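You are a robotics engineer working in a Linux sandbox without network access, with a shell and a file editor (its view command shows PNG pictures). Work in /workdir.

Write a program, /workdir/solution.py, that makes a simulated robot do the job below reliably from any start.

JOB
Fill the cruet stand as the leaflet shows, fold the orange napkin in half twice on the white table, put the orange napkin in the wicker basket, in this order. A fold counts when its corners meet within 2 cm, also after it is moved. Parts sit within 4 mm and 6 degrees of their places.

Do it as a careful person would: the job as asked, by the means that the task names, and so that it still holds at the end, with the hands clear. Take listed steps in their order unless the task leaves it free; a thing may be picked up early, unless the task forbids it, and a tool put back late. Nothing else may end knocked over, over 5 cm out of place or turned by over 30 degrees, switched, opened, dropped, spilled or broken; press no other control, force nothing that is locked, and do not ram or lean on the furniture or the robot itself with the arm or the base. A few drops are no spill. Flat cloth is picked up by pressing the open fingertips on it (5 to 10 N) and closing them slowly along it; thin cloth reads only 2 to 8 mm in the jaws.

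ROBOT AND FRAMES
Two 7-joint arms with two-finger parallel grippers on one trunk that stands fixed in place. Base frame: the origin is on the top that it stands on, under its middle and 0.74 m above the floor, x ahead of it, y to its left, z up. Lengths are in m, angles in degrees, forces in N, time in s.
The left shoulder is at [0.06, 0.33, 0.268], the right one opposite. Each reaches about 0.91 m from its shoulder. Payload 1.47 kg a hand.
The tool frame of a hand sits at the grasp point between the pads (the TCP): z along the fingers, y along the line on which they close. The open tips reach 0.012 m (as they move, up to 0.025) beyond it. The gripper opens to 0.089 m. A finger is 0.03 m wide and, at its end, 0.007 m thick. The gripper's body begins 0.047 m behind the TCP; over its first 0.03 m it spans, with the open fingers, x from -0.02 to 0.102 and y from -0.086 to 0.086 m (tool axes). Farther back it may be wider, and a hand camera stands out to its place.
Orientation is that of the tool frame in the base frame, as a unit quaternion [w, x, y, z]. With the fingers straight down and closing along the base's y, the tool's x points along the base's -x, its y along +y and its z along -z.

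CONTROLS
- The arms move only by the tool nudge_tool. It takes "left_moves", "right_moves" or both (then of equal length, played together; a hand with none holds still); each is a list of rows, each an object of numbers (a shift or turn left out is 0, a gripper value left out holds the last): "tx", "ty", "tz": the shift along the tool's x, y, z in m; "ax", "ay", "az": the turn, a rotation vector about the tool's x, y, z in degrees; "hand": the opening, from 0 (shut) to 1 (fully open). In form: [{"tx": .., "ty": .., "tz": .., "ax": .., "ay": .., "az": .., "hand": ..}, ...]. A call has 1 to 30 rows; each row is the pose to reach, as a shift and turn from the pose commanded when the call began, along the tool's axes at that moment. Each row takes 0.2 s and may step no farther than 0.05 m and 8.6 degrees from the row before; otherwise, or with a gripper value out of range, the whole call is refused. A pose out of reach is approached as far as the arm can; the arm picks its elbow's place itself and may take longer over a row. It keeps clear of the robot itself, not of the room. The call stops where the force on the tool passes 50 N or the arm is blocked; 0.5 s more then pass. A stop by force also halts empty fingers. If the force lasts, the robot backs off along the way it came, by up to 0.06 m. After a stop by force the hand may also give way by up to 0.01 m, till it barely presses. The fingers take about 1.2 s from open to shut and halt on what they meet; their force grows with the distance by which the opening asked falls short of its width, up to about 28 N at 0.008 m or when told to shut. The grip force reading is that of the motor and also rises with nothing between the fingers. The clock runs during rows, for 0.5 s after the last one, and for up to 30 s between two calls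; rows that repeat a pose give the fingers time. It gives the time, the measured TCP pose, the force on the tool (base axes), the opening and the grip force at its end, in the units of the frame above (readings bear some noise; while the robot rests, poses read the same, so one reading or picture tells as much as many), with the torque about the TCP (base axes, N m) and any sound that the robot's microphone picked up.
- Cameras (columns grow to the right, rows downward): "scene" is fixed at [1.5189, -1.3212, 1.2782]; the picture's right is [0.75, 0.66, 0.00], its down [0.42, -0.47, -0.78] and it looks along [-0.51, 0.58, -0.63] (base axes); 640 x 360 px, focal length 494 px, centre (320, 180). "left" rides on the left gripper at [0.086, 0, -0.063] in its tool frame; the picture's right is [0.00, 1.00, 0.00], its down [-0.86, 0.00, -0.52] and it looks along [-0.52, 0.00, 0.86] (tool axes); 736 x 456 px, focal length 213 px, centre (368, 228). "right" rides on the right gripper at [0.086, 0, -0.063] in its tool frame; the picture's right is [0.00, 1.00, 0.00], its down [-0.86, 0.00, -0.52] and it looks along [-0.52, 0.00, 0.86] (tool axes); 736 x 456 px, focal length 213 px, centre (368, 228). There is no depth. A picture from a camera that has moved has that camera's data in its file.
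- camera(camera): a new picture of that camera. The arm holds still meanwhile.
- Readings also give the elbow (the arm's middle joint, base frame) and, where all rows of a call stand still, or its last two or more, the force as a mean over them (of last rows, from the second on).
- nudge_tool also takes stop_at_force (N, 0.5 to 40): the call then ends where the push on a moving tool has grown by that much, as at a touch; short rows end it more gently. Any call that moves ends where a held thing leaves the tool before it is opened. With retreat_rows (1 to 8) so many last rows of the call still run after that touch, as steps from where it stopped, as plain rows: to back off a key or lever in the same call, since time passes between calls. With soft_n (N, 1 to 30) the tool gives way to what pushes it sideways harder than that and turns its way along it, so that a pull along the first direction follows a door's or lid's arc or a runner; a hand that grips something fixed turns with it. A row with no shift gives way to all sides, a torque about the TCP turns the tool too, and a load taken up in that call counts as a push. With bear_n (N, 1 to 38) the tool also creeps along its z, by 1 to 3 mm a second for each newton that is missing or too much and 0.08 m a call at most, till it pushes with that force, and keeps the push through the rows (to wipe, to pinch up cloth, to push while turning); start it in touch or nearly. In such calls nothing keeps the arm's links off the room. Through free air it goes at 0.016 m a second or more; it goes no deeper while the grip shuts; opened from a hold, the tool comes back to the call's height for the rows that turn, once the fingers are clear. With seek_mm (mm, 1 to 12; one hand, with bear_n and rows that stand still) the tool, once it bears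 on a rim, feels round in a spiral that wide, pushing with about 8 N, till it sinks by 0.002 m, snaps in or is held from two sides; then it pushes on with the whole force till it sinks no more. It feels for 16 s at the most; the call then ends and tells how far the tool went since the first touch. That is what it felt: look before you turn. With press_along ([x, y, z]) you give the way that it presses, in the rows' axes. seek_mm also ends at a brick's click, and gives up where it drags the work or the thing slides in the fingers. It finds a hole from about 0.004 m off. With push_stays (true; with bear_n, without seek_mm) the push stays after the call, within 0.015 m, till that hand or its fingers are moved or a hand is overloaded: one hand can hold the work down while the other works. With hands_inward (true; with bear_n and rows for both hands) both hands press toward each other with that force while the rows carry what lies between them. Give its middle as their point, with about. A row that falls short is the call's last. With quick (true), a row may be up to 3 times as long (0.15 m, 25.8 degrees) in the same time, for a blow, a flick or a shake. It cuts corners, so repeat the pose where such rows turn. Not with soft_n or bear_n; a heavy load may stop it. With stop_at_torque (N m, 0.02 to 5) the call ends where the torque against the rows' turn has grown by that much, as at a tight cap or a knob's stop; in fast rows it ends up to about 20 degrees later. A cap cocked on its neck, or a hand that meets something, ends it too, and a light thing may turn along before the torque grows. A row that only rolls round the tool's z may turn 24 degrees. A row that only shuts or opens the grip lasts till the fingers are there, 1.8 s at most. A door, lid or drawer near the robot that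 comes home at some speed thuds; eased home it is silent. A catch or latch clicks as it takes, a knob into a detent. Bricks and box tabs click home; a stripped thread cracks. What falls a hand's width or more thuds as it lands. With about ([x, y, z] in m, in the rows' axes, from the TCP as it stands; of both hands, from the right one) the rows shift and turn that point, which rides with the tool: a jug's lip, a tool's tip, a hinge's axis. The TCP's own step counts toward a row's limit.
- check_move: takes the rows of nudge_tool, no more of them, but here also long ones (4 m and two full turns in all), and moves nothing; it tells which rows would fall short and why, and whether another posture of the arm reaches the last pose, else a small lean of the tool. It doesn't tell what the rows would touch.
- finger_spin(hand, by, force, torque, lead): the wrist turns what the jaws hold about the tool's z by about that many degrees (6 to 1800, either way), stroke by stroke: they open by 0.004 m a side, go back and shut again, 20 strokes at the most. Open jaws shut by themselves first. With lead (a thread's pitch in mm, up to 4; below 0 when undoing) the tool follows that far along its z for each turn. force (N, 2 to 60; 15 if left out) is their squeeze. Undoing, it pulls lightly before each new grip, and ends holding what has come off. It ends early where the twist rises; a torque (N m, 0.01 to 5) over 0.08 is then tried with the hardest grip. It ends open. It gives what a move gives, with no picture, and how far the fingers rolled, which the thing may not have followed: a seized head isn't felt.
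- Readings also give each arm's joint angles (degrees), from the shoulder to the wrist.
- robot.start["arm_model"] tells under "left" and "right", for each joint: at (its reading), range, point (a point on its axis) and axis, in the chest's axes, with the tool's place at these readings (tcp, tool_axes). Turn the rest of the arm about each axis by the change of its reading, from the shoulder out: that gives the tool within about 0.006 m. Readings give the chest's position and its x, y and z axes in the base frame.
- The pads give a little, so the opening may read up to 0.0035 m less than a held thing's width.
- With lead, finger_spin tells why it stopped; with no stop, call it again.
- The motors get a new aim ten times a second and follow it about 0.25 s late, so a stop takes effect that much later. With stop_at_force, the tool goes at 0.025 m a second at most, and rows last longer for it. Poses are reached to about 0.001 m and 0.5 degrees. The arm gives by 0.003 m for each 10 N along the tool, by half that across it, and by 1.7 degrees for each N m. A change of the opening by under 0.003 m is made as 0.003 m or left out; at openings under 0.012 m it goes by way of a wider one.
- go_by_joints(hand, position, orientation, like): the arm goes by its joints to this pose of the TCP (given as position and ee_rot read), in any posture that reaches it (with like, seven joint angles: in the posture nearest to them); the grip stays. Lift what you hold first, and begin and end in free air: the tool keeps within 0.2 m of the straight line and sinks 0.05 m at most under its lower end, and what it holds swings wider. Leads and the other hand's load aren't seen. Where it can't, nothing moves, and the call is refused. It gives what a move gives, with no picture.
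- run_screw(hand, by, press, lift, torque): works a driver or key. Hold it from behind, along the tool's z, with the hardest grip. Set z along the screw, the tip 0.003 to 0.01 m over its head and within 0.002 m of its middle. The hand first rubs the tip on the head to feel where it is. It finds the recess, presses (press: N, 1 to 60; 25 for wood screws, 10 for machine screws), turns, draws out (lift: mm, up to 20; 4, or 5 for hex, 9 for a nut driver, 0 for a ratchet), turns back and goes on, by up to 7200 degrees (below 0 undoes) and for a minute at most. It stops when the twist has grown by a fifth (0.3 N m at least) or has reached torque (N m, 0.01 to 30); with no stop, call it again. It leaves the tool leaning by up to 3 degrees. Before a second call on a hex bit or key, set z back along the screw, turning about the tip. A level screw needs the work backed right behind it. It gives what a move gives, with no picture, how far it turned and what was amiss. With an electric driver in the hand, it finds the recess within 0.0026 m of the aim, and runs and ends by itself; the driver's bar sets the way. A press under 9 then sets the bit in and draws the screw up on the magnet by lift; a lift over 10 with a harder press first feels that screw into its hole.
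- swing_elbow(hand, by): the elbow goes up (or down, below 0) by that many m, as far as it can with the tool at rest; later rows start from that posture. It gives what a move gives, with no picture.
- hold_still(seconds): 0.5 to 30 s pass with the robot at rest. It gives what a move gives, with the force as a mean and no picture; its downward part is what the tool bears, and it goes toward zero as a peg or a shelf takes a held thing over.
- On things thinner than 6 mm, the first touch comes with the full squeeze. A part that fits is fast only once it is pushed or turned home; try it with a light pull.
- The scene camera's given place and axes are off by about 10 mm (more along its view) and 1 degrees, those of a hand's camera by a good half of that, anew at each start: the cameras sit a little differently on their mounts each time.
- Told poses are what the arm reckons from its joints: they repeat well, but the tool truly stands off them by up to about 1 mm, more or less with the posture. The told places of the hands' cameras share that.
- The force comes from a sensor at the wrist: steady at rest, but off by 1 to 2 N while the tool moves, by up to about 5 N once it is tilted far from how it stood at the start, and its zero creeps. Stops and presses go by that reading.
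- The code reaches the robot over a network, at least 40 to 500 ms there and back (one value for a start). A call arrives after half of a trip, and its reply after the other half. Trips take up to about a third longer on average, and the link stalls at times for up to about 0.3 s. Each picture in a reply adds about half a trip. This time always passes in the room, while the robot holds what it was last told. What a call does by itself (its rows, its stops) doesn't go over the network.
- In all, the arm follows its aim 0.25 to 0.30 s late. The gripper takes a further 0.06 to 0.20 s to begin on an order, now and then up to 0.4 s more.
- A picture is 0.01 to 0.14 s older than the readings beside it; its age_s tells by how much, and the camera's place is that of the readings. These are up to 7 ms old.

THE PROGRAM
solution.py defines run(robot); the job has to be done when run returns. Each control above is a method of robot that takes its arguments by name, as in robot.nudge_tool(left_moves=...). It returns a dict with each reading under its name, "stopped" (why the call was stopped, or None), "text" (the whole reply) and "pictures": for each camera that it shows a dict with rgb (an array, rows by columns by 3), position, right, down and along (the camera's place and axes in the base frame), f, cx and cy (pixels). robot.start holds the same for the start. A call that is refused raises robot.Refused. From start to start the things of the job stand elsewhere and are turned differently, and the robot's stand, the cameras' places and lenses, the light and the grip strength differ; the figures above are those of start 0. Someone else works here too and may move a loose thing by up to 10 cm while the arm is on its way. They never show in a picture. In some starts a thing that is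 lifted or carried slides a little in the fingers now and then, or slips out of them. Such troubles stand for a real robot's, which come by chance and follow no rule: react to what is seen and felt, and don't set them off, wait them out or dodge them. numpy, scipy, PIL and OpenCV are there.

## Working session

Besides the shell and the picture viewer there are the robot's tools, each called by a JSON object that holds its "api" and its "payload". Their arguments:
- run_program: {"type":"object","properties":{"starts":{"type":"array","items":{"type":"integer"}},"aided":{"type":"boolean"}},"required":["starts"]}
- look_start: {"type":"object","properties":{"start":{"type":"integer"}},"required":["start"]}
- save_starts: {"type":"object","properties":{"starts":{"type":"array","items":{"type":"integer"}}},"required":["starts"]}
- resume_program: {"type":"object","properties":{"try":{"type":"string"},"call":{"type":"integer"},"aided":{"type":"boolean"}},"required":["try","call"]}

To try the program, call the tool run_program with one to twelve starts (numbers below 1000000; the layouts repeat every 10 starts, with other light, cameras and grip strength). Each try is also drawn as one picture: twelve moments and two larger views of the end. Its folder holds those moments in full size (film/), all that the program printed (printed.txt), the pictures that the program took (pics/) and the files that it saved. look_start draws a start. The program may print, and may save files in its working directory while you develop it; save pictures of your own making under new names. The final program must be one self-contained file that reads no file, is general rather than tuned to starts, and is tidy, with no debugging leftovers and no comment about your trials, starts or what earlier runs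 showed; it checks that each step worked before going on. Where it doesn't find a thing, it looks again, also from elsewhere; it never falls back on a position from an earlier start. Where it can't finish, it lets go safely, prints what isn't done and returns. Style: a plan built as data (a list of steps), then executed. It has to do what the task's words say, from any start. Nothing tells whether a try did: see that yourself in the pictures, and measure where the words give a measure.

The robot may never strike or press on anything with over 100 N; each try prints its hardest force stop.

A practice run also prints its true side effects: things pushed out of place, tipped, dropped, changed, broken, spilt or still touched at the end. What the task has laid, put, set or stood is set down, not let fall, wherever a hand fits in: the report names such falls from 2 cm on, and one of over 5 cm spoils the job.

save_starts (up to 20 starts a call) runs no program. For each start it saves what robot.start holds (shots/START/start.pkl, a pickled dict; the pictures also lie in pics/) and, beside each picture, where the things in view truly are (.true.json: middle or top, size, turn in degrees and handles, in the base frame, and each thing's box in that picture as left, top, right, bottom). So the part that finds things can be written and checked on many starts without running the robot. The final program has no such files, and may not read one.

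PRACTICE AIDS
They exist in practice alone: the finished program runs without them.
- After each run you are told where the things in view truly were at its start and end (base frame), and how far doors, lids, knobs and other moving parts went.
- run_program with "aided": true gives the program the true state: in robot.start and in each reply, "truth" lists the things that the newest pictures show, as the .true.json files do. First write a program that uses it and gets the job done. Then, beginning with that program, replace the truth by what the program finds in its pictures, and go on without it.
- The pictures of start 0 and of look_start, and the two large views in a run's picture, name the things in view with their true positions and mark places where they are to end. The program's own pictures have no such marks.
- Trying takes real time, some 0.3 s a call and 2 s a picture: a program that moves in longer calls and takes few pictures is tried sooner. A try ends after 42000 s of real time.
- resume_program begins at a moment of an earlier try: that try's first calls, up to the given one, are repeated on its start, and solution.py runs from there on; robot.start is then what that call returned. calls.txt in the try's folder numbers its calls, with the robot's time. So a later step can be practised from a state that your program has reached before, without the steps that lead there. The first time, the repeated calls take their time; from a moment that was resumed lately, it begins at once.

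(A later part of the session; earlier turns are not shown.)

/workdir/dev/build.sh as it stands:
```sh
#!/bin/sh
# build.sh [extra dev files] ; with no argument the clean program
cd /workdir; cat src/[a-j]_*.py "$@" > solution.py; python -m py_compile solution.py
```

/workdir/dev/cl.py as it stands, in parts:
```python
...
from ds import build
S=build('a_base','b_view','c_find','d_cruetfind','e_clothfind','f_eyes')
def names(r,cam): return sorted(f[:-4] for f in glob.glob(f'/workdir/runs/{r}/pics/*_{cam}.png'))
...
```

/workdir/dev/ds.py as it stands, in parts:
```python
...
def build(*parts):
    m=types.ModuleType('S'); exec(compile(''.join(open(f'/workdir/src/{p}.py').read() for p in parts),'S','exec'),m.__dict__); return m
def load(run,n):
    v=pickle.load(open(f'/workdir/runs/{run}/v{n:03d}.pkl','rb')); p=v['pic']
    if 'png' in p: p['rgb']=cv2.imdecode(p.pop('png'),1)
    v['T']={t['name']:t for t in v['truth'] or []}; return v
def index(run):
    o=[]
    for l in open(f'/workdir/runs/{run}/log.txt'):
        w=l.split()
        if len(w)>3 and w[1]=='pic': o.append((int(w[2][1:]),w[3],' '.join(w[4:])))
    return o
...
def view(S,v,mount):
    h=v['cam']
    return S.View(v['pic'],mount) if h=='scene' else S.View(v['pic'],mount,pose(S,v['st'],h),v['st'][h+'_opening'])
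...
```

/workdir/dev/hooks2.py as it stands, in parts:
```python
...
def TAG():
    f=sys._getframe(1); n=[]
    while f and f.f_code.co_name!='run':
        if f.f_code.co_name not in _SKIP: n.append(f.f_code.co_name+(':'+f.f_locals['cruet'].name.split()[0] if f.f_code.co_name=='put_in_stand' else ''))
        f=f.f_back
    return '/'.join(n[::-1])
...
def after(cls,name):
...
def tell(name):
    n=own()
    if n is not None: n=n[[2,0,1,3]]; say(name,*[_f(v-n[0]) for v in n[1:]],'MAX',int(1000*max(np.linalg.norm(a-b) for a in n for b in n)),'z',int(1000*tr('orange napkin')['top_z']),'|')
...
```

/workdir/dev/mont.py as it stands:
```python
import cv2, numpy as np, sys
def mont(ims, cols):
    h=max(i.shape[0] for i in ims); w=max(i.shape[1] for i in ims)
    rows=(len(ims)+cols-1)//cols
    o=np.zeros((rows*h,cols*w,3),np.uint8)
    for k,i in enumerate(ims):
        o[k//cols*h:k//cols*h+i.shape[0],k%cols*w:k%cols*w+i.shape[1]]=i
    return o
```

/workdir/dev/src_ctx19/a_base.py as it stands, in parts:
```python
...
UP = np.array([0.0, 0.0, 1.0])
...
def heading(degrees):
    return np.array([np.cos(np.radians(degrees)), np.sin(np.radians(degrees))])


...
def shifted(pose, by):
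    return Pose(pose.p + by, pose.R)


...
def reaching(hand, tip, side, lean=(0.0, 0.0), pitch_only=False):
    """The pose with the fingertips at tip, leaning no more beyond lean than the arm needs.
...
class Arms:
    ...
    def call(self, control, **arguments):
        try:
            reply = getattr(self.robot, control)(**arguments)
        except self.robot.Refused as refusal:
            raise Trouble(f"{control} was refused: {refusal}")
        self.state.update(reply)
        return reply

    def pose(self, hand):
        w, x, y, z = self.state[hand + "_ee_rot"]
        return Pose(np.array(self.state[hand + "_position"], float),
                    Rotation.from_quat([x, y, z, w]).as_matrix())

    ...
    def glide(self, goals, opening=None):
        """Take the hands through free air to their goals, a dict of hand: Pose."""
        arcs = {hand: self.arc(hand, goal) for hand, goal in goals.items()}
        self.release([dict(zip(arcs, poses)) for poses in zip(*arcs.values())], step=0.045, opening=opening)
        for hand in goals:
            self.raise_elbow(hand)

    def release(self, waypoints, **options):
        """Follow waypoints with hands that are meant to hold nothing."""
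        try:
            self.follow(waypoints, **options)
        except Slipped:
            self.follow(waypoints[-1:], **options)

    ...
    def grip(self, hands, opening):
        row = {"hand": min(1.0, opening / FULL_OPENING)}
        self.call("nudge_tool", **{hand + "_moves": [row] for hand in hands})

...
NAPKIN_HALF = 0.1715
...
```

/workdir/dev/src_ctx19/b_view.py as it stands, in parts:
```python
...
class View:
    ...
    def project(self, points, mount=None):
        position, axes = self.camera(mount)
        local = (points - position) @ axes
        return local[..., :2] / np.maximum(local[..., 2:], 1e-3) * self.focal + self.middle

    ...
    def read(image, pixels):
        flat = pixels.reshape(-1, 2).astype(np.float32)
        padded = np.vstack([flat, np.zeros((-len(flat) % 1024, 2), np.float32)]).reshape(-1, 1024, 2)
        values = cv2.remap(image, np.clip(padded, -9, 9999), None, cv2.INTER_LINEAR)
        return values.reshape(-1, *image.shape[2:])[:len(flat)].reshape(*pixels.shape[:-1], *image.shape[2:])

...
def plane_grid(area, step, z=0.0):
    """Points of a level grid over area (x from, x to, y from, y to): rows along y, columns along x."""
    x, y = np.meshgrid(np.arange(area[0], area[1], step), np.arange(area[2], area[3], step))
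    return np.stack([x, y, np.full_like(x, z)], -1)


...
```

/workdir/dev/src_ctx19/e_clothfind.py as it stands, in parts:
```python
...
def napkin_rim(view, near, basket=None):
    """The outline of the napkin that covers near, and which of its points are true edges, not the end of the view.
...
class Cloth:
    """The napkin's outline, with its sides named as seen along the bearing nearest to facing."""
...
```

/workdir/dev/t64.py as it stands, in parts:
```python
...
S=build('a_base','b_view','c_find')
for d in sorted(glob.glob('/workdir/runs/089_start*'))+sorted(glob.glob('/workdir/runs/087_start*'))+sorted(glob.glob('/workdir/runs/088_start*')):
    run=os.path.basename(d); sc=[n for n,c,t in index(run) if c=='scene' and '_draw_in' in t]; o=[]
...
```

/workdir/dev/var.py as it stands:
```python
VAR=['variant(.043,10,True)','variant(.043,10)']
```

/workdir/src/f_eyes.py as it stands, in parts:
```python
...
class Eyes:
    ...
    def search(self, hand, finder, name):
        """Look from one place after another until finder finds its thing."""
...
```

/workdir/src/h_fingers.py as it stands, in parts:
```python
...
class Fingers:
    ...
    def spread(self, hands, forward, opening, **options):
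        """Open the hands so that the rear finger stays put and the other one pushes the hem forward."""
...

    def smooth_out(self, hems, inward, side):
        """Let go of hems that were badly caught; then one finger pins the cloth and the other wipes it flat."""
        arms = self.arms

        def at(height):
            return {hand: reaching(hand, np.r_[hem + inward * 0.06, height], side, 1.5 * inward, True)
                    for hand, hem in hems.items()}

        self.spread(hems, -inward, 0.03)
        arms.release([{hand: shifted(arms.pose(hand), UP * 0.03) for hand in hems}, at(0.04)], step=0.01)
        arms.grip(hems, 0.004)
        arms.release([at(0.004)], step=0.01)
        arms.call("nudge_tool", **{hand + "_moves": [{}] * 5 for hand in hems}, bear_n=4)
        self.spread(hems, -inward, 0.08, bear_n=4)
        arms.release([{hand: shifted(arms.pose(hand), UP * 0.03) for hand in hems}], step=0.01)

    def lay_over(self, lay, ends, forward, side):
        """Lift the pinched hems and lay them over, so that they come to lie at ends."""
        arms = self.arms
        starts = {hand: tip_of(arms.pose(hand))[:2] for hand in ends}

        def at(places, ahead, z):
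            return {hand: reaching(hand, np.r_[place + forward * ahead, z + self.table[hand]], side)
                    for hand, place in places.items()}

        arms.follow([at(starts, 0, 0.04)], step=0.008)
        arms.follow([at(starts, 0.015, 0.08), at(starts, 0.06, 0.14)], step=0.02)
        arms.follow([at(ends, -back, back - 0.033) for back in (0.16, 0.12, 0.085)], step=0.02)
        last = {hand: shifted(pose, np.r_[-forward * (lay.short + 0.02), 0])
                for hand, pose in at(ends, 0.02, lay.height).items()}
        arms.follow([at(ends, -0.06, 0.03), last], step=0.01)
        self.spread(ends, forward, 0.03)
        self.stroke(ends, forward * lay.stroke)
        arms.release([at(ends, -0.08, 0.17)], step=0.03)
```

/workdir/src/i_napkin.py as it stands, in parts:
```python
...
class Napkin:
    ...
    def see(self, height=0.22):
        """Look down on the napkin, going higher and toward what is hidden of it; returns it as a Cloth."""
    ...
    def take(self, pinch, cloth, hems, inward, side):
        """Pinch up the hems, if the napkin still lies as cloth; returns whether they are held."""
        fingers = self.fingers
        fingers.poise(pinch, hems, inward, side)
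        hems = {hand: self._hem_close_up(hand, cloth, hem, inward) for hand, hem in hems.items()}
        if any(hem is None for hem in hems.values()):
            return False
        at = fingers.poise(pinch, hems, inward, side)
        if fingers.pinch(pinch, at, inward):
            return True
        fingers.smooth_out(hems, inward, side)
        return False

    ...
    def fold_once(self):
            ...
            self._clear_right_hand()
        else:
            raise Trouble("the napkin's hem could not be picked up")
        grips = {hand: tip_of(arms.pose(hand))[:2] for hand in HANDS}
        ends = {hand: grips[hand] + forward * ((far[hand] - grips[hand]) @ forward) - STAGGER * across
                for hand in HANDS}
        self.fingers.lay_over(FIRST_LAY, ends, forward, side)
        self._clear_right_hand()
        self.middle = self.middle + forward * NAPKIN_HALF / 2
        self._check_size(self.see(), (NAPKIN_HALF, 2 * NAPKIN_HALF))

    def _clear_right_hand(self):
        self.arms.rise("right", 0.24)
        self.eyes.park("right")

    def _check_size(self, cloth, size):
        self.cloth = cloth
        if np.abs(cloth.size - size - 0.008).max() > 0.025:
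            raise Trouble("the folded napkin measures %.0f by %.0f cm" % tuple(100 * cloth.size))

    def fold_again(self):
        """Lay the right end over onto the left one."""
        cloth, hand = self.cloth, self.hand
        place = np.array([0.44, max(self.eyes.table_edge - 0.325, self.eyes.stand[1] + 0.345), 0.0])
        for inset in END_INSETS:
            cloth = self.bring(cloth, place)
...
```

```bash
cd /workdir/dev; cat t60.py; python t60.py 091; python t60.py 089; grep "fold_again\|##" ../runs/091_start98/log.txt | sed -n '/## F1/,/## F2/p' | cut -c1-200 | sed 's/ J\[.*//' | grep -v "rise\|glide\|slide"
```

```text
# L4 minus the mean of L1,L2 and L4 minus L3, in the napkin's frame, at each picture of put_in_basket
from ds import *
import os,re
S=build('a_base')
for a in sys.argv[1:]:
  for d in sorted(glob.glob('/workdir/runs/'+a+'_start*')):
    run=os.path.basename(d); ix=index(run)
    pre=[n for n,c,t in ix if 'put_in_basket' in t and '_hem_close' in t]
    if not pre: continue
    f=[n for n,c,t in ix if 'fold_once' in t and '_hem_close' in t][-1:]
    IX=[3,2,0,1]
    if f: f=f[0]; C=np.array(load(run,f)['T']['orange napkin']['own_corners']); IX=[int(np.argmax((C-C.mean(0))[:,:2]@S.spin(-15)[:2,:2]@np.array(q))) for q in [(-1,-1),(-1,1),(1,-1),(1,1)]]
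    o=[]
    for n in [pre[-1]]+[n for n,c,t in ix if n>pre[-1] and c=='scene'][::(2 if len(sys.argv)>2 or f else 1)]+[ix[-1][0]]:
        T=load(run,n)['T']['orange napkin']; C=np.array(T['own_corners'])[IX]; a_=S.bearing(C.mean(0)[:2]-T['centre'][:2])-45
        D=(C[2]-C[[0,1,3]])@S.spin(a_)*1000
        o.append('a%d(%d,%d|%d,%d)'%(a_,*D[1:].mean(0)[:2],*D[0,:2]))
    P=open(d+'/printed.txt').read(); op=re.findall(r'\| o ([\d.]+)',P)
    print(run[1:3],run[9:],'o',op[-1],*o,'MAX',re.findall(r'BASKET.*MAX (\d+)',P))
91 90 o 9.6 a45(-1,2|6,-6) a45(-1,3|5,-5) a35(-1,4|6,-4) a29(0,4|8,-3) a0(4,0|10,-5) MAX ['12']
91 91 o 8.8 a41(6,-4|2,-7) a42(6,-5|3,-8) a45(4,-7|2,-10) a34(5,-8|2,-11) a4(5,-14|3,-14) MAX ['19']
91 92 o 9.6 a40(3,0|4,-6) a40(3,0|4,-6) a44(3,0|4,-7) a34(4,-5|6,-9) a3(8,-11|10,-11) MAX ['16']
91 93 o 9.6 a44(1,0|4,-9) a46(1,0|3,-9) a49(0,-1|2,-10) a41(0,-2|3,-11) a10(-2,-7|4,-16) MAX ['16']
91 94 o 2.7 a46(1,0|2,-7) a46(0,-3|0,-10) a58(-1,-3|0,-10) a47(-1,-3|0,-10) a20(-4,-6|1,-10) MAX ['10']
91 95 o 7.2 a49(4,0|3,-4) a50(4,0|3,-4) a51(-1,0|2,-5) a37(1,-1|4,-2) a10(-7,-2|1,0) MAX ['11']
91 96 o 7.7 a43(0,-1|2,-5) a44(2,-1|4,-5) a37(0,-1|2,-6) a25(0,-5|2,-4) a3(-2,-5|4,-2) MAX ['9']
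91 97 o 10.9 a39(2,0|2,-6) a38(2,0|2,-6) a41(1,0|1,-6) a35(-1,-4|1,-9) a2(-3,-10|3,-12) MAX ['12']
91 98 o 2.7 a50(-9,11|11,-20) a52(-7,12|12,-19) a55(-9,10|11,-20) a41(-9,10|11,-20) a12(-15,13|9,-21) MAX ['43']
91 99 o 3.0 a40(0,1|0,-4) a39(0,-2|0,-7) a45(1,-1|1,-7) a26(1,-1|1,-6) a2(3,-2|3,-4) MAX ['6']
89 60 o 9.5 a45(-2,0|1,-5) a45(0,0|2,-3) a35(0,2|1,-2) a32(0,-2|2,-1) a9(2,-2|4,0) a1(2,-5|5,-1) MAX ['7']
89 61 o 4.0 a42(1,-2|1,-5) a42(1,-2|1,-5) a36(1,-2|2,-5) a26(4,-9|4,-11) a7(6,-8|9,-8) a5(4,-13|7,-12) MAX ['16']
89 62 o 4.0 a39(1,-1|3,-4) a39(1,-1|4,-5) a38(1,0|5,-4) a18(2,-1|5,-3) a2(1,-4|6,-3) a-3(2,-5|8,-3) MAX ['8']
89 63 o 6.8 a44(0,0|0,-4) a44(0,-1|0,-6) a43(0,-4|1,-9) a26(0,-7|1,-9) a6(-2,-8|5,-8) a2(-2,-10|4,-13) MAX ['13']
89 64 o 9.2 a47(0,-1|4,-5) a48(1,0|3,-5) a41(0,-1|3,-5) a30(1,-7|5,-8) a5(2,-13|8,-11) a0(2,-15|9,-14) MAX ['17']
89 68 o 3.2 a52(0,-1|5,-5) a51(-1,-2|4,-6) a48(-1,-2|3,-5) a30(0,-2|4,-5) a6(-1,-4|5,-5) a5(0,-4|6,-4) MAX ['9']
89 70 o 12.1 a46(0,0|1,-6) a46(0,-2|2,-7) a34(0,-1|1,-6) a37(-2,-2|2,-6) a23(-5,-2|5,-5) a17(-5,-2|4,-6) MAX ['11']
89 71 o 8.8 a42(1,0|5,-6) a42(1,0|5,-6) a40(1,1|4,-5) a41(1,1|5,-4) a38(1,1|5,-5) a31(1,0|4,-5) MAX ['9']
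89 72 o 3.6 a39(2,2|11,-5) a39(3,1|13,-5) a38(2,2|11,-4) a39(2,1|11,-4) a30(6,-3|14,-8) a17(3,-2|15,-3) MAX ['16']
89 73 o 3.2 a44(0,-3|3,-6) a46(-1,-4|1,-6) a46(-3,-8|1,-9) a47(-14,-7|-2,-7) a32(-6,1|7,-4) a25(-15,-9|3,-9) MAX ['19']
89 74 o 4.8 a46(0,-1|2,-7) a45(1,-3|3,-7) a47(-1,-7|0,-11) a51(-6,-7|0,-11) a42(-4,2|4,-5) a31(-7,-3|2,-8) MAX ['12']
89 78 o 8.8 a52(1,0|2,-5) a52(2,0|3,-6) a52(2,0|3,-6) a53(0,-1|1,-6) a44(-7,-1|0,-5) a32(-4,1|0,-4) MAX ['9']
## F1 R (-6,3) L (6,-3) |
234 pic v052 left fold_again/bring/see/look_down
## see [0.439 0.15 ] -0.7 [0.177 0.356] ['(-163,5)', '(-164,18)', '(-2,2)', '(0,2)'] edge 0.4750000000000003 own [[0.513, -0.028, 0.005], [0.527, 0.307, 0.003], [0.518, -0.031, 0.001], [0.521, 0.311, 
236 500.6 fold_again/take/poise   L5 [0.4262, -0.0085, 0.0845] F[-0.2, -0.2, 0.2] M[0.04, -0.03, 0.0] o0.0517 g0.1
237 pic v053 left fold_again/take/_hem_close_up
238 502.6 fold_again/take/poise   L1 [0.428, -0.0062, 0.085] F[0.1, 0.0, 0.1] M[-0.01, -0.01, 0.0] o0.0517 g0.1
239 503.9 fold_again/take/pinch   L1 [0.4268, -0.0067, 0.0572] F[0.3, -0.1, 0.1] M[0.01, 0.03, -0.01] o0.0517 g0.1
240 505.7 fold_again/take/pinch   L4 [0.4271, -0.006, 0.0318] F[0.0, 0.0, 0.2] M[-0.01, 0.0, 0.01] o0.0517 g0.1
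241 507.9 fold_again/take/pinch/_level  {'bear_n': 6, 'push_stays': True} L6 [0.4274, -0.0071, 0.0233] F[-1.1, 1.6, 7.4] M[0.06, 0.15, -0.02] o0.0521 g1.5
242 511.6 fold_again/take/pinch  {'bear_n': 6} L13 [0.4295, 0.0175, 0.026] F[-0.1, -1.4, 6.6] M[0.03, 0.05, 0.01] o0.0034 g27.9
243 513.8 fold_again/take/pinch   L6 [0.4275, 0.019, 0.0284] F[-0.1, -0.3, -0.1] M[0.04, -0.02, 0.0] o0.0034 g27.5
## o 3.4 BAD
244 516.2 fold_again/take/smooth_out/spread   L7 [0.4271, 0.0041, 0.0287] F[0.3, 0.0, -0.2] M[-0.01, 0.04, 0.0] o0.03 g0.0
245 518.6 fold_again/take/smooth_out   L7 [0.4288, 0.0377, 0.0652] F[0.4, 0.3, -0.3] M[-0.05, 0.05, 0.0] o0.03 g0.0
246 520.4 fold_again/take/smooth_out   L1 [0.4288, 0.0377, 0.0652] F[0.4, 0.0, -0.1] M[0.0, 0.04, 0.0] o0.0042 g0.1
247 522.4 fold_again/take/smooth_out   L4 [0.4283, 0.0364, 0.0291] F[-0.1, 0.3, 0.0] M[-0.05, -0.02, 0.0] o0.0042 g0.3
248 524.4 fold_again/take/smooth_out  {'bear_n': 4} L5 [0.4287, 0.0358, 0.0264] F[-0.4, 0.3, 3.5] M[0.0, 0.01, 0.0] o0.0042 g0.1
249 528.5 fold_again/take/smooth_out/spread  {'bear_n': 4} L15 [0.4275, -0.004, 0.0178] F[-0.4, 0.9, 4.2] M[0.18, 0.01, 0.03] o0.0806 g1.6
250 530.1 fold_again/take/smooth_out   L3 [0.4267, -0.0032, 0.0462] F[0.2, -0.1, -0.2] M[0.0, 0.02, 0.0] o0.0794 g0.1
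253 pic v054 left fold_again/see/look_down
## see [0.44  0.148] 0.0 [0.176 0.355] ['(-153,6)', '(-164,16)', '(0,2)', '(0,2)'] edge 0.4750000000000003 own [[0.511, -0.03, 0.004], [0.526, 0.306, 0.003], [0.513, -0.031, 0.001], [0.52, 0.31, 0.001
255 540.7 fold_again/take/poise   L4 [0.4241, -0.0086, 0.0853] F[0.3, -0.3, -0.1] M[0.03, 0.03, -0.01] o0.0517 g0.0
256 pic v055 left fold_again/take/_hem_close_up
257 542.6 fold_again/take/poise   L1 [0.4241, -0.0015, 0.0857] F[0.4, -0.4, 0.1] M[0.06, 0.05, 0.0] o0.0517 g0.2
258 543.8 fold_again/take/pinch   L1 [0.4244, -0.0026, 0.0569] F[-0.1, -0.1, 0.2] M[0.0, -0.02, 0.0] o0.0517 g0.1
259 545.6 fold_again/take/pinch   L4 [0.4238, -0.0008, 0.0313] F[0.1, 0.0, 0.3] M[0.0, 0.01, 0.0] o0.0517 g0.1
260 547.9 fold_again/take/pinch/_level  {'bear_n': 6, 'push_stays': True} L6 [0.4244, -0.0021, 0.0231] F[-2.0, 2.0, 8.4] M[0.05, 0.1, -0.02] o0.0524 g1.9
261 551.5 fold_again/take/pinch  {'bear_n': 6} L13 [0.4264, 0.0223, 0.0269] F[-1.5, 0.0, 7.4] M[0.05, -0.04, -0.03] o0.0046 g27.9
262 553.7 fold_again/take/pinch   L6 [0.4251, 0.0236, 0.0297] F[0.3, 0.1, 0.5] M[-0.01, 0.02, -0.03] o0.0042 g27.8
## o 4.2 
263 555.7 fold_again/lay_over   L5 [0.4252, 0.0252, 0.0646] F[0.4, 0.2, -0.6] M[-0.01, 0.05, -0.03] o0.0042 g28.1
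264 558.1 fold_again/lay_over   L7 [0.4271, 0.0852, 0.1651] F[-0.3, 0.4, -0.1] M[-0.04, -0.05, -0.03] o0.0042 g27.9
265 561.2 fold_again/lay_over   L10 [0.4334, 0.227, 0.0772] F[-0.2, -0.3, -0.4] M[0.06, -0.03, -0.03] o0.0042 g28.0
266 563.6 fold_again/lay_over   L7 [0.434, 0.2654, 0.0338] F[-0.6, 0.0, 1.6] M[-0.01, -0.04, -0.02] o0.0042 g28.1
267 566.0 fold_again/lay_over/spread   L7 [0.4356, 0.2803, 0.0328] F[0.1, -0.2, -0.4] M[0.03, 0.01, 0.0] o0.0304 g0.0
268 568.9 fold_again/lay_over/stroke   L9 [0.4359, 0.3054, 0.0628] F[0.0, 0.1, -0.3] M[-0.02, -0.01, 0.0] o0.0304 g0.1
269 571.2 fold_again/lay_over   L6 [0.4334, 0.2322, 0.1951] F[0.2, 0.1, -0.1] M[-0.02, 0.02, 0.0] o0.03 g0.0
271 pic v056 left fold_again/see/look_down
## see [0.44 0.23] -0.9 [0.176 0.19 ] ['(-173,-152)', '(-147,-9)', '(-3,-151)', '(3,-3)'] edge 0.4750000000000003 own [[0.507, 0.327, 0.001], [0.53, 0.294, 0.004], [0.517, 0.307, 0.002], [0.524, 0.297
## F2 (-10,20) (13,-13) (7,-10) MAX 40 z 32 |
```

```bash
cd /workdir/dev; cat > t66.py <<'E'
from ds import *
run=sys.argv[1]; ns=list(map(int,sys.argv[2:]))
S=build('a_base','b_view'); L=[]
for n in ns:
    v=load(run,n); V=view(S,v,v['mount']); c=np.array(v['T']['orange napkin']['centre'])
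    g=S.plane_grid((c[0]-.13,c[0]+.13,c[1]-.22,c[1]+.22),.0007,.002)
    im=V.read(v['pic']['rgb'].astype(np.float32),V.project(g)).astype(np.uint8)[...,::-1].copy()
    for i,p in enumerate(v['T']['orange napkin']['own_corners']): cv2.circle(im,(int((p[0]-g[0,0,0])/.0007),int((p[1]-g[0,0,1])/.0007)),4,[(255,0,0),(0,255,0),(0,255,255),(255,0,255)][i],1)
    L.append(im[::-1])
cv2.imwrite('/tmp/a.png',np.hstack([l[:620,:370] for l in L]))
E
python t66.py 091_start98 52 54 55 56
```

```text
(no output)
```

View /tmp/a.png

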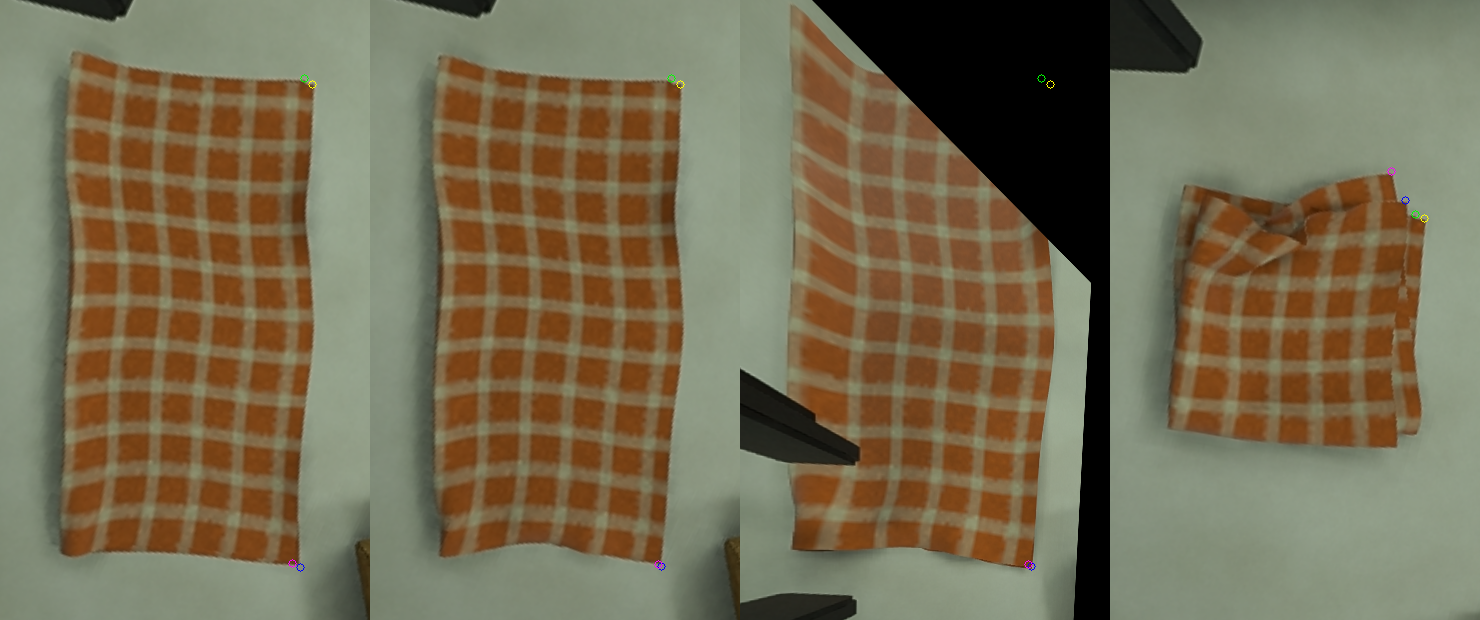

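```bash
cd /workdir; python - <<'E'
import glob,re
rows=[]
for f in sorted(glob.glob('runs/0[5-9]*/printed.txt')):
    P=open(f).read()
    m=re.search(r'F1 R \((-?\d+),(-?\d+)[^)]*\) L \((-?\d+),(-?\d+)[^)]*\) \|(.*?)F2 (.*?) MAX (\d+)',P)
    if not m: continue
    os_=re.findall(r'o ([\d.]+)( BAD)?',m[5])
    rows.append((f[5:8],f.split('start')[1].split('/')[0],int(m[2]),[float(a) for a,b in os_],int(m[7]),m[6]))
print(len(rows))
import collections
for r in rows:
    if len(r[3])>1 or (r[3] and r[3][0]<3.8) or r[4]>19: print(r[0],r[1],'Ry',r[2],r[3],'MAX',r[4],r[5])
by=collections.defaultdict(list)
for r in rows:
    if r[3]: by[min(max(r[2],-2),14)//2*2].append(r)
for k in sorted(by): print(k,len(by[k]),'first bad',sum(r[3][0]<3.6 for r in by[k]),'F2 med',sorted(r[4] for r in by[k])[len(by[k])//2])
E
```

```text
59
053 13 Ry -4 [4.4] MAX 31 (6,11) (9,6,-9) (-20,18,-9)
060 107 Ry 6 [12.1, 11.2, 12.4, 10.1, 3.6] MAX 26 (-17,15) (-3,-7) (-9,-5)
062 107 Ry 6 [3.6] MAX 8 (7,4) (8,0) (2,1)
063 107 Ry 6 [2.9, 4.0] MAX 11 (3,10) (0,2) (-6,3)
064 107 Ry 6 [12.1, 11.5, 3.6] MAX 17 (-7,16) (3,3) (-3,5)
065 107 Ry 6 [12.4, 10.4, 10.8] MAX 344 (2,3) (9,342) (3,344)
087 50 Ry 6 [12.5, 13.3, 10.4, 2.9, 2.9] MAX 343 (11,4) (-9,343) (-14,343)
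087 54 Ry 6 [12.5, 12.7, 11.7, 4.4] MAX 8 (2,3) (8,0) (1,1)
091 98 Ry 3 [3.4, 4.2] MAX 40 (-10,20) (13,-13) (7,-10)
-2 1 first bad 0 F2 med 31
0 4 first bad 0 F2 med 11
2 21 first bad 1 F2 med 12
4 18 first bad 0 F2 med 9
6 14 first bad 1 F2 med 8
8 1 first bad 0 F2 med 11
```

```bash
cd /workdir/dev; cat > t67.py <<'E'
from ds import *
import os,re
S=build('a_base','b_view','c_find','e_clothfind'); L=[]
for d in sorted(glob.glob('/workdir/runs/09[01]_start*')+glob.glob('/workdir/runs/089_start*')+glob.glob('/workdir/runs/087_start*')):
    run=os.path.basename(d); ix=index(run); P=open(d+'/printed.txt').read(); m=re.search(r'F2 (.*?) MAX (\d+)',P)
    ns=[n for n,c,t in ix if t=='fold_again/see/look_down']
    if not m or not ns or int(m[2])>100: continue
    v=load(run,ns[-1]); V=view(S,v,v['mount']); c=np.array(v['T']['orange napkin']['centre'])
    rim,_=S.napkin_rim(V,c[:2],np.array([.7,-2,0])); C=S.Cloth(rim,0); loc=(rim-C.middle)@C.axes
    # how far the far hem lies inside its outermost point
    xs=np.arange(-.07,.075,.005); prof=np.array([loc[np.abs(loc[:,0]-x)<.0025,1].max() for x in xs])
    hull=cv2.convexHull((rim*1000).astype(np.float32)); dent=max(cv2.pointPolygonTest(hull,tuple(map(float,p*1000)),True) for p,l in zip(rim,loc) if l[1]>.04 and abs(l[0])<.06)
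    print(run[1:3],run[9:],'MAX',m[2],(C.size*1000).round().astype(int),'ptp %d dent %d'%(1000*np.ptp(prof),dent),end=' | ')
    g=S.plane_grid((c[0]-.11,c[0]+.11,c[1]-.11,c[1]+.11),.0012,.002)
    im=V.read(v['pic']['rgb'].astype(np.float32),V.project(g)).astype(np.uint8)[::-1,:,::-1][:183,:183].copy(); cv2.putText(im,run[9:]+':'+m[2],(3,178),0,.45,(0,0,0),1); L.append(im)
L=L[-32:]
while len(L)%8: L.append(L[0]*0)
cv2.imwrite('/tmp/a.png',np.vstack([np.hstack(L[i:i+8]) for i in range(0,len(L),8)]))
E
python t67.py
```

```text
87 51 MAX 9 [181 178] ptp 6 dent 7 | 87 52 MAX 6 [180 177] ptp 7 dent 5 | 87 53 MAX 11 [180 177] ptp 7 dent 7 | 87 54 MAX 8 [185 176] ptp 4 dent 5 | 87 56 MAX 12 [179 177] ptp 7 dent 8 | 87 57 MAX 14 [182 175] ptp 7 dent 8 | 87 59 MAX 11 [176 176] ptp 9 dent 5 | 89 60 MAX 8 [180 177] ptp 7 dent 7 | 89 61 MAX 9 [180 177] ptp 7 dent 7 | 89 62 MAX 7 [182 177] ptp 7 dent 6 | 89 63 MAX 8 [181 177] ptp 6 dent 6 | 89 64 MAX 11 [180 177] ptp 8 dent 7 | 89 68 MAX 11 [181 177] ptp 6 dent 7 | 89 70 MAX 10 [183 177] ptp 6 dent 7 | 89 71 MAX 10 [182 176] ptp 6 dent 8 | 89 72 MAX 15 [181 174] ptp 7 dent 8 | 89 73 MAX 10 [179 178] ptp 9 dent 6 | 89 74 MAX 11 [180 177] ptp 8 dent 7 | 89 78 MAX 9 [182 176] ptp 7 dent 7 | 90 80 MAX 15 [180 176] ptp 9 dent 9 | 90 81 MAX 10 [180 179] ptp 7 dent 8 | 90 83 MAX 13 [181 177] ptp 7 dent 9 | 90 84 MAX 10 [184 176] ptp 7 dent 7 | 90 85 MAX 10 [183 177] ptp 6 dent 8 | 90 86 MAX 19 [180 176] ptp 8 dent 9 | 90 87 MAX 13 [181 175] ptp 8 dent 8 | 90 88 MAX 13 [184 176] ptp 8 dent 9 | 90 89 MAX 8 [185 175] ptp 5 dent 6 | 91 90 MAX 15 [181 175] ptp 8 dent 8 | 91 91 MAX 15 [181 176] ptp 6 dent 6 | 91 92 MAX 9 [183 174] ptp 6 dent 7 | 91 93 MAX 15 [180 177] ptp 8 dent 9 | 91 94 MAX 8 [184 176] ptp 6 dent 7 | 91 95 MAX 10 [182 175]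 ptp 5 dent 7 | 91 96 MAX 11 [179 175] ptp 7 dent 7 | 91 97 MAX 8 [185 176] ptp 6 dent 8 | 91 98 MAX 40 [176 191] ptp 22 dent 17 | 91 99 MAX 8 [184 175] ptp 6 dent 7 | 
```

View /tmp/a.png

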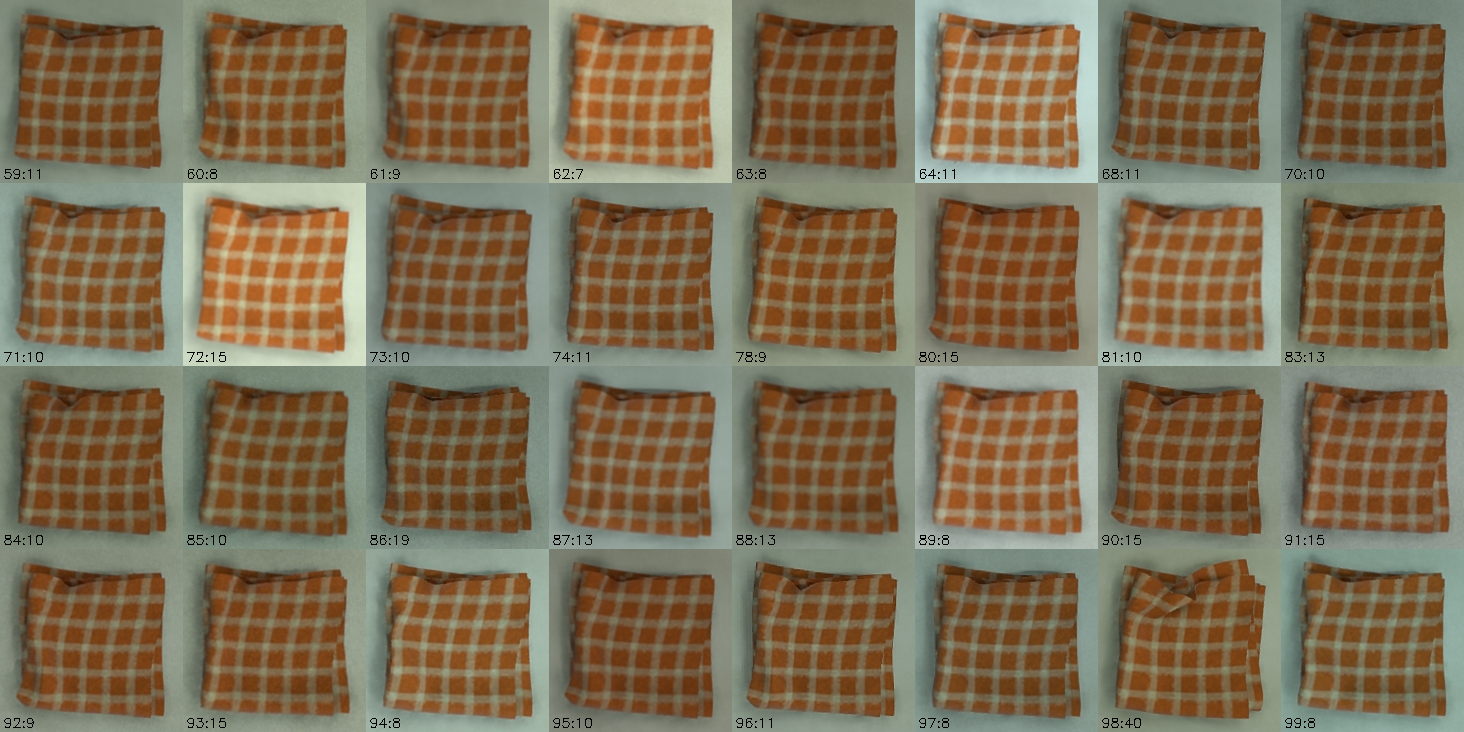

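```bash
cd /workdir; cat dev/e37.py dev/v.sh dev/keys.py dev/b107; grep "## mounts" runs/091_start98/log.txt
```

```text
def run(robot):
    arms=Arms(robot); eyes=Eyes(arms); eyes.mounts['left'][:]=np.array(VAR['mount'])/1000; eyes.table_edge=VAR['edge']; eyes.stand=np.array(VAR['stand'])
    N=Napkin(arms,eyes); eyes.look('left'); eyes.look('scene'); IX.extend([3,2,0,1]); exec(VAR.get('pre',''),globals())
    eyes.basket=np.array(VAR['basket'])
    N.middle=np.array(tr('orange napkin')['centre'][:2]); N.facing=VAR.get('facing',0)
    try:
        if VAR['steps'][0]=='fold_again':
            N.cloth=N.see(); n=own(); say('F1 R',_f((n[0]-n[2])@spin(N.cloth.turn)),'L',_f((n[1]-n[3])@spin(N.cloth.turn)),'|')
        for s in VAR['steps']: getattr(N,s)()
    except Trouble as e: say(e)
    print(*OUT)
#!/bin/sh
# v.sh experiment 'dict(...)'
cd /workdir; echo "VAR=$2" > dev/var.py; dev/build.sh dev/hooks2.py dev/keys.py dev/var.py dev/$1.py
KEYS={0: [1.5189, -1.3212, 1.2782], 1: [0.9404, -0.6714, 1.1221], 2: [1.0626, -0.7783, 1.0618], 3: [1.0503, 0.8657, 1.0641], 4: [1.0118, -0.5262, 1.098], 5: [0.9328, -0.9006, 0.9283], 6: [1.2064, 0.8439, 1.2965], 7: [1.0581, 0.5806, 1.1113], 8: [1.1185, -0.9251, 1.4035], 9: [1.0326, -0.9259, 0.9563], 10: [0.7777, -1.0269, 0.8725], 11: [1.0116, -1.1749, 1.1002], 12: [1.0293, -0.8537, 1.0238], 13: [1.0589, -0.64, 0.9019], 14: [1.2025, -1.4376, 1.182], 15: [1.0995, -0.5753, 1.1729], 16: [0.8624, -0.6647, 1.1892], 17: [0.9785, 0.6123, 1.1249], 18: [0.9003, 0.5086, 1.1704], 19: [1.238, -1.1471, 1.1384], 20: [0.8837, -0.7409, 1.2005], 22: [1.3621, -1.6031, 1.1758], 23: [0.9904, -0.8422, 0.8753], 24: [0.9486, -0.7772, 1.4174], 25: [1.0948, 0.8576, 1.4159], 28: [1.1677, -0.865, 0.888], 29: [0.9213, 0.6717, 1.0359], 32: [1.1149, -0.7694, 1.0281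], 38: [1.29, -0.9271, 1.2867], 39: [1.1413, -1.3352, 0.9771]}
def which(robot):
    p=robot.start['pictures']['scene']['position']
    for k,v in KEYS.items():
        if np.abs(np.array(v)-p).max()<1e-3: return k
dict(mount=[3.4,2.4,10.1,-5.8,-13.8,-4.2],stand=[0.485,-0.1452,-0.041],edge=.577,basket=[.694,-.009,-2]
## mounts {'scene': [0.0, 0.0, 0.0, 0.0, 0.0, 0.0], 'left': [0.3, 0.9, 8.4, 0.8, -5.9, 0.8], 'right': [-2.3, -8.5, 3.8, 1.9, 1.1, -8.7]} [ 0.47098108 -0.24307505 -1.45684822] (-1,-1)
```

```bash
cd /workdir; python - <<'E'
def sub(f,a,b):
    s=open(f).read(); assert s.count(a)==1,(f,a,s.count(a)); open(f,'w').write(s.replace(a,b))
f='src/h_fingers.py'
s=open(f).read()
a=s.index('    def smooth_out'); b=s.index('    def lay_over')
s=s[:a]+'''    def give_back(self, hems, inward, side):
        """Let go of hems that were badly caught, and leave them flat."""
        self.spread(hems, -inward, 0.03)
        self.arms.release([{hand: shifted(self.arms.pose(hand), UP * 0.03) for hand in hems}], step=0.01)
        self.smooth_out(hems, inward, side)

    def smooth_out(self, hems, inward, side):
        """One finger pins the cloth while the other wipes it flat toward the hem."""
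        arms = self.arms

        def at(height):
            return {hand: reaching(hand, np.r_[hem + inward * 0.06, height], side, 1.5 * inward, True)
                    for hand, hem in hems.items()}

        arms.release([at(0.04)], step=0.02)
        arms.grip(hems, 0.004)
        arms.release([at(0.004)], step=0.01)
        arms.call("nudge_tool", **{hand + "_moves": [{}] * 5 for hand in hems}, bear_n=4)
        self.spread(hems, -inward, 0.08, bear_n=4)
        arms.release([{hand: shifted(arms.pose(hand), UP * 0.03) for hand in hems}], step=0.01)

'''+s[b:]
open(f,'w').write(s)
f='src/i_napkin.py'
sub(f,'        fingers.smooth_out(hems, inward, side)','        fingers.give_back(hems, inward, side)')
sub(f,'''        self.middle = self.middle + forward * NAPKIN_HALF / 2
        self._check_size(self.see(0.17), (NAPKIN_HALF, NAPKIN_HALF))

    def put_in''','''        self.middle = self.middle + forward * NAPKIN_HALF / 2
        self._check_size(self._even_end(), (NAPKIN_HALF, NAPKIN_HALF))

    def _even_end(self):
        """Wipe out a pleat that the pinch has left in the laid-over end; returns the napkin as it then lies."""
        cloth = self.see(0.17)
        for _ in range(2):
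            if cloth.size[1] < 2 * NAPKIN_HALF / 2 + 0.014:
                break
            inward = -heading(cloth.turn + 90)
            hem = cloth.middle - inward * (cloth.size[1] / 2 - 0.025) - 0.005 * heading(cloth.turn)
            self.arms.glide({self.hand: reaching(self.hand, np.r_[hem + inward * 0.06, 0.1], cloth.turn)})
            self.fingers.smooth_out({self.hand: hem}, inward, cloth.turn)
            cloth = self.see(0.17)
        return cloth

    def put_in''')
E
grep -n "NAPKIN_HALF =" src/a_base.py; sed -n '/def release/,/^$/p;/def glide/,/^$/p' src/a_base.py
echo "dict(mount=[0.3,0.9,8.4,0.8,-5.9,0.8],stand=[0.471,-0.243,-1.46],edge=.475,basket=[.697,-.11,10]" > dev/b98
cat >> dev/hooks2.py <<'E'
@after(Napkin,'_even_end')
def _(s,r):
    if NWIPE[0]: tell('EVEN x%d'%NWIPE[0])
NWIPE=[0]
@after(Fingers,'smooth_out')
def _(s,r,*a):
    if '_even_end' in TAG(): NWIPE[0]+=1; tell('PLEAT')
E
dev/v.sh e37 "$(cat dev/b98),steps=['_even_end','put_in_basket'])"
```

```text
298:NAPKIN_HALF = 0.1715
    def glide(self, goals, opening=None):
        """Take the hands through free air to their goals, a dict of hand: Pose."""
        arcs = {hand: self.arc(hand, goal) for hand, goal in goals.items()}
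        self.release([dict(zip(arcs, poses)) for poses in zip(*arcs.values())], step=0.045, opening=opening)
        for hand in goals:
            self.raise_elbow(hand)

    def release(self, waypoints, **options):
        """Follow waypoints with hands that are meant to hold nothing."""
        try:
            self.follow(waypoints, **options)
        except Slipped:
            self.follow(waypoints[-1:], **options)
```

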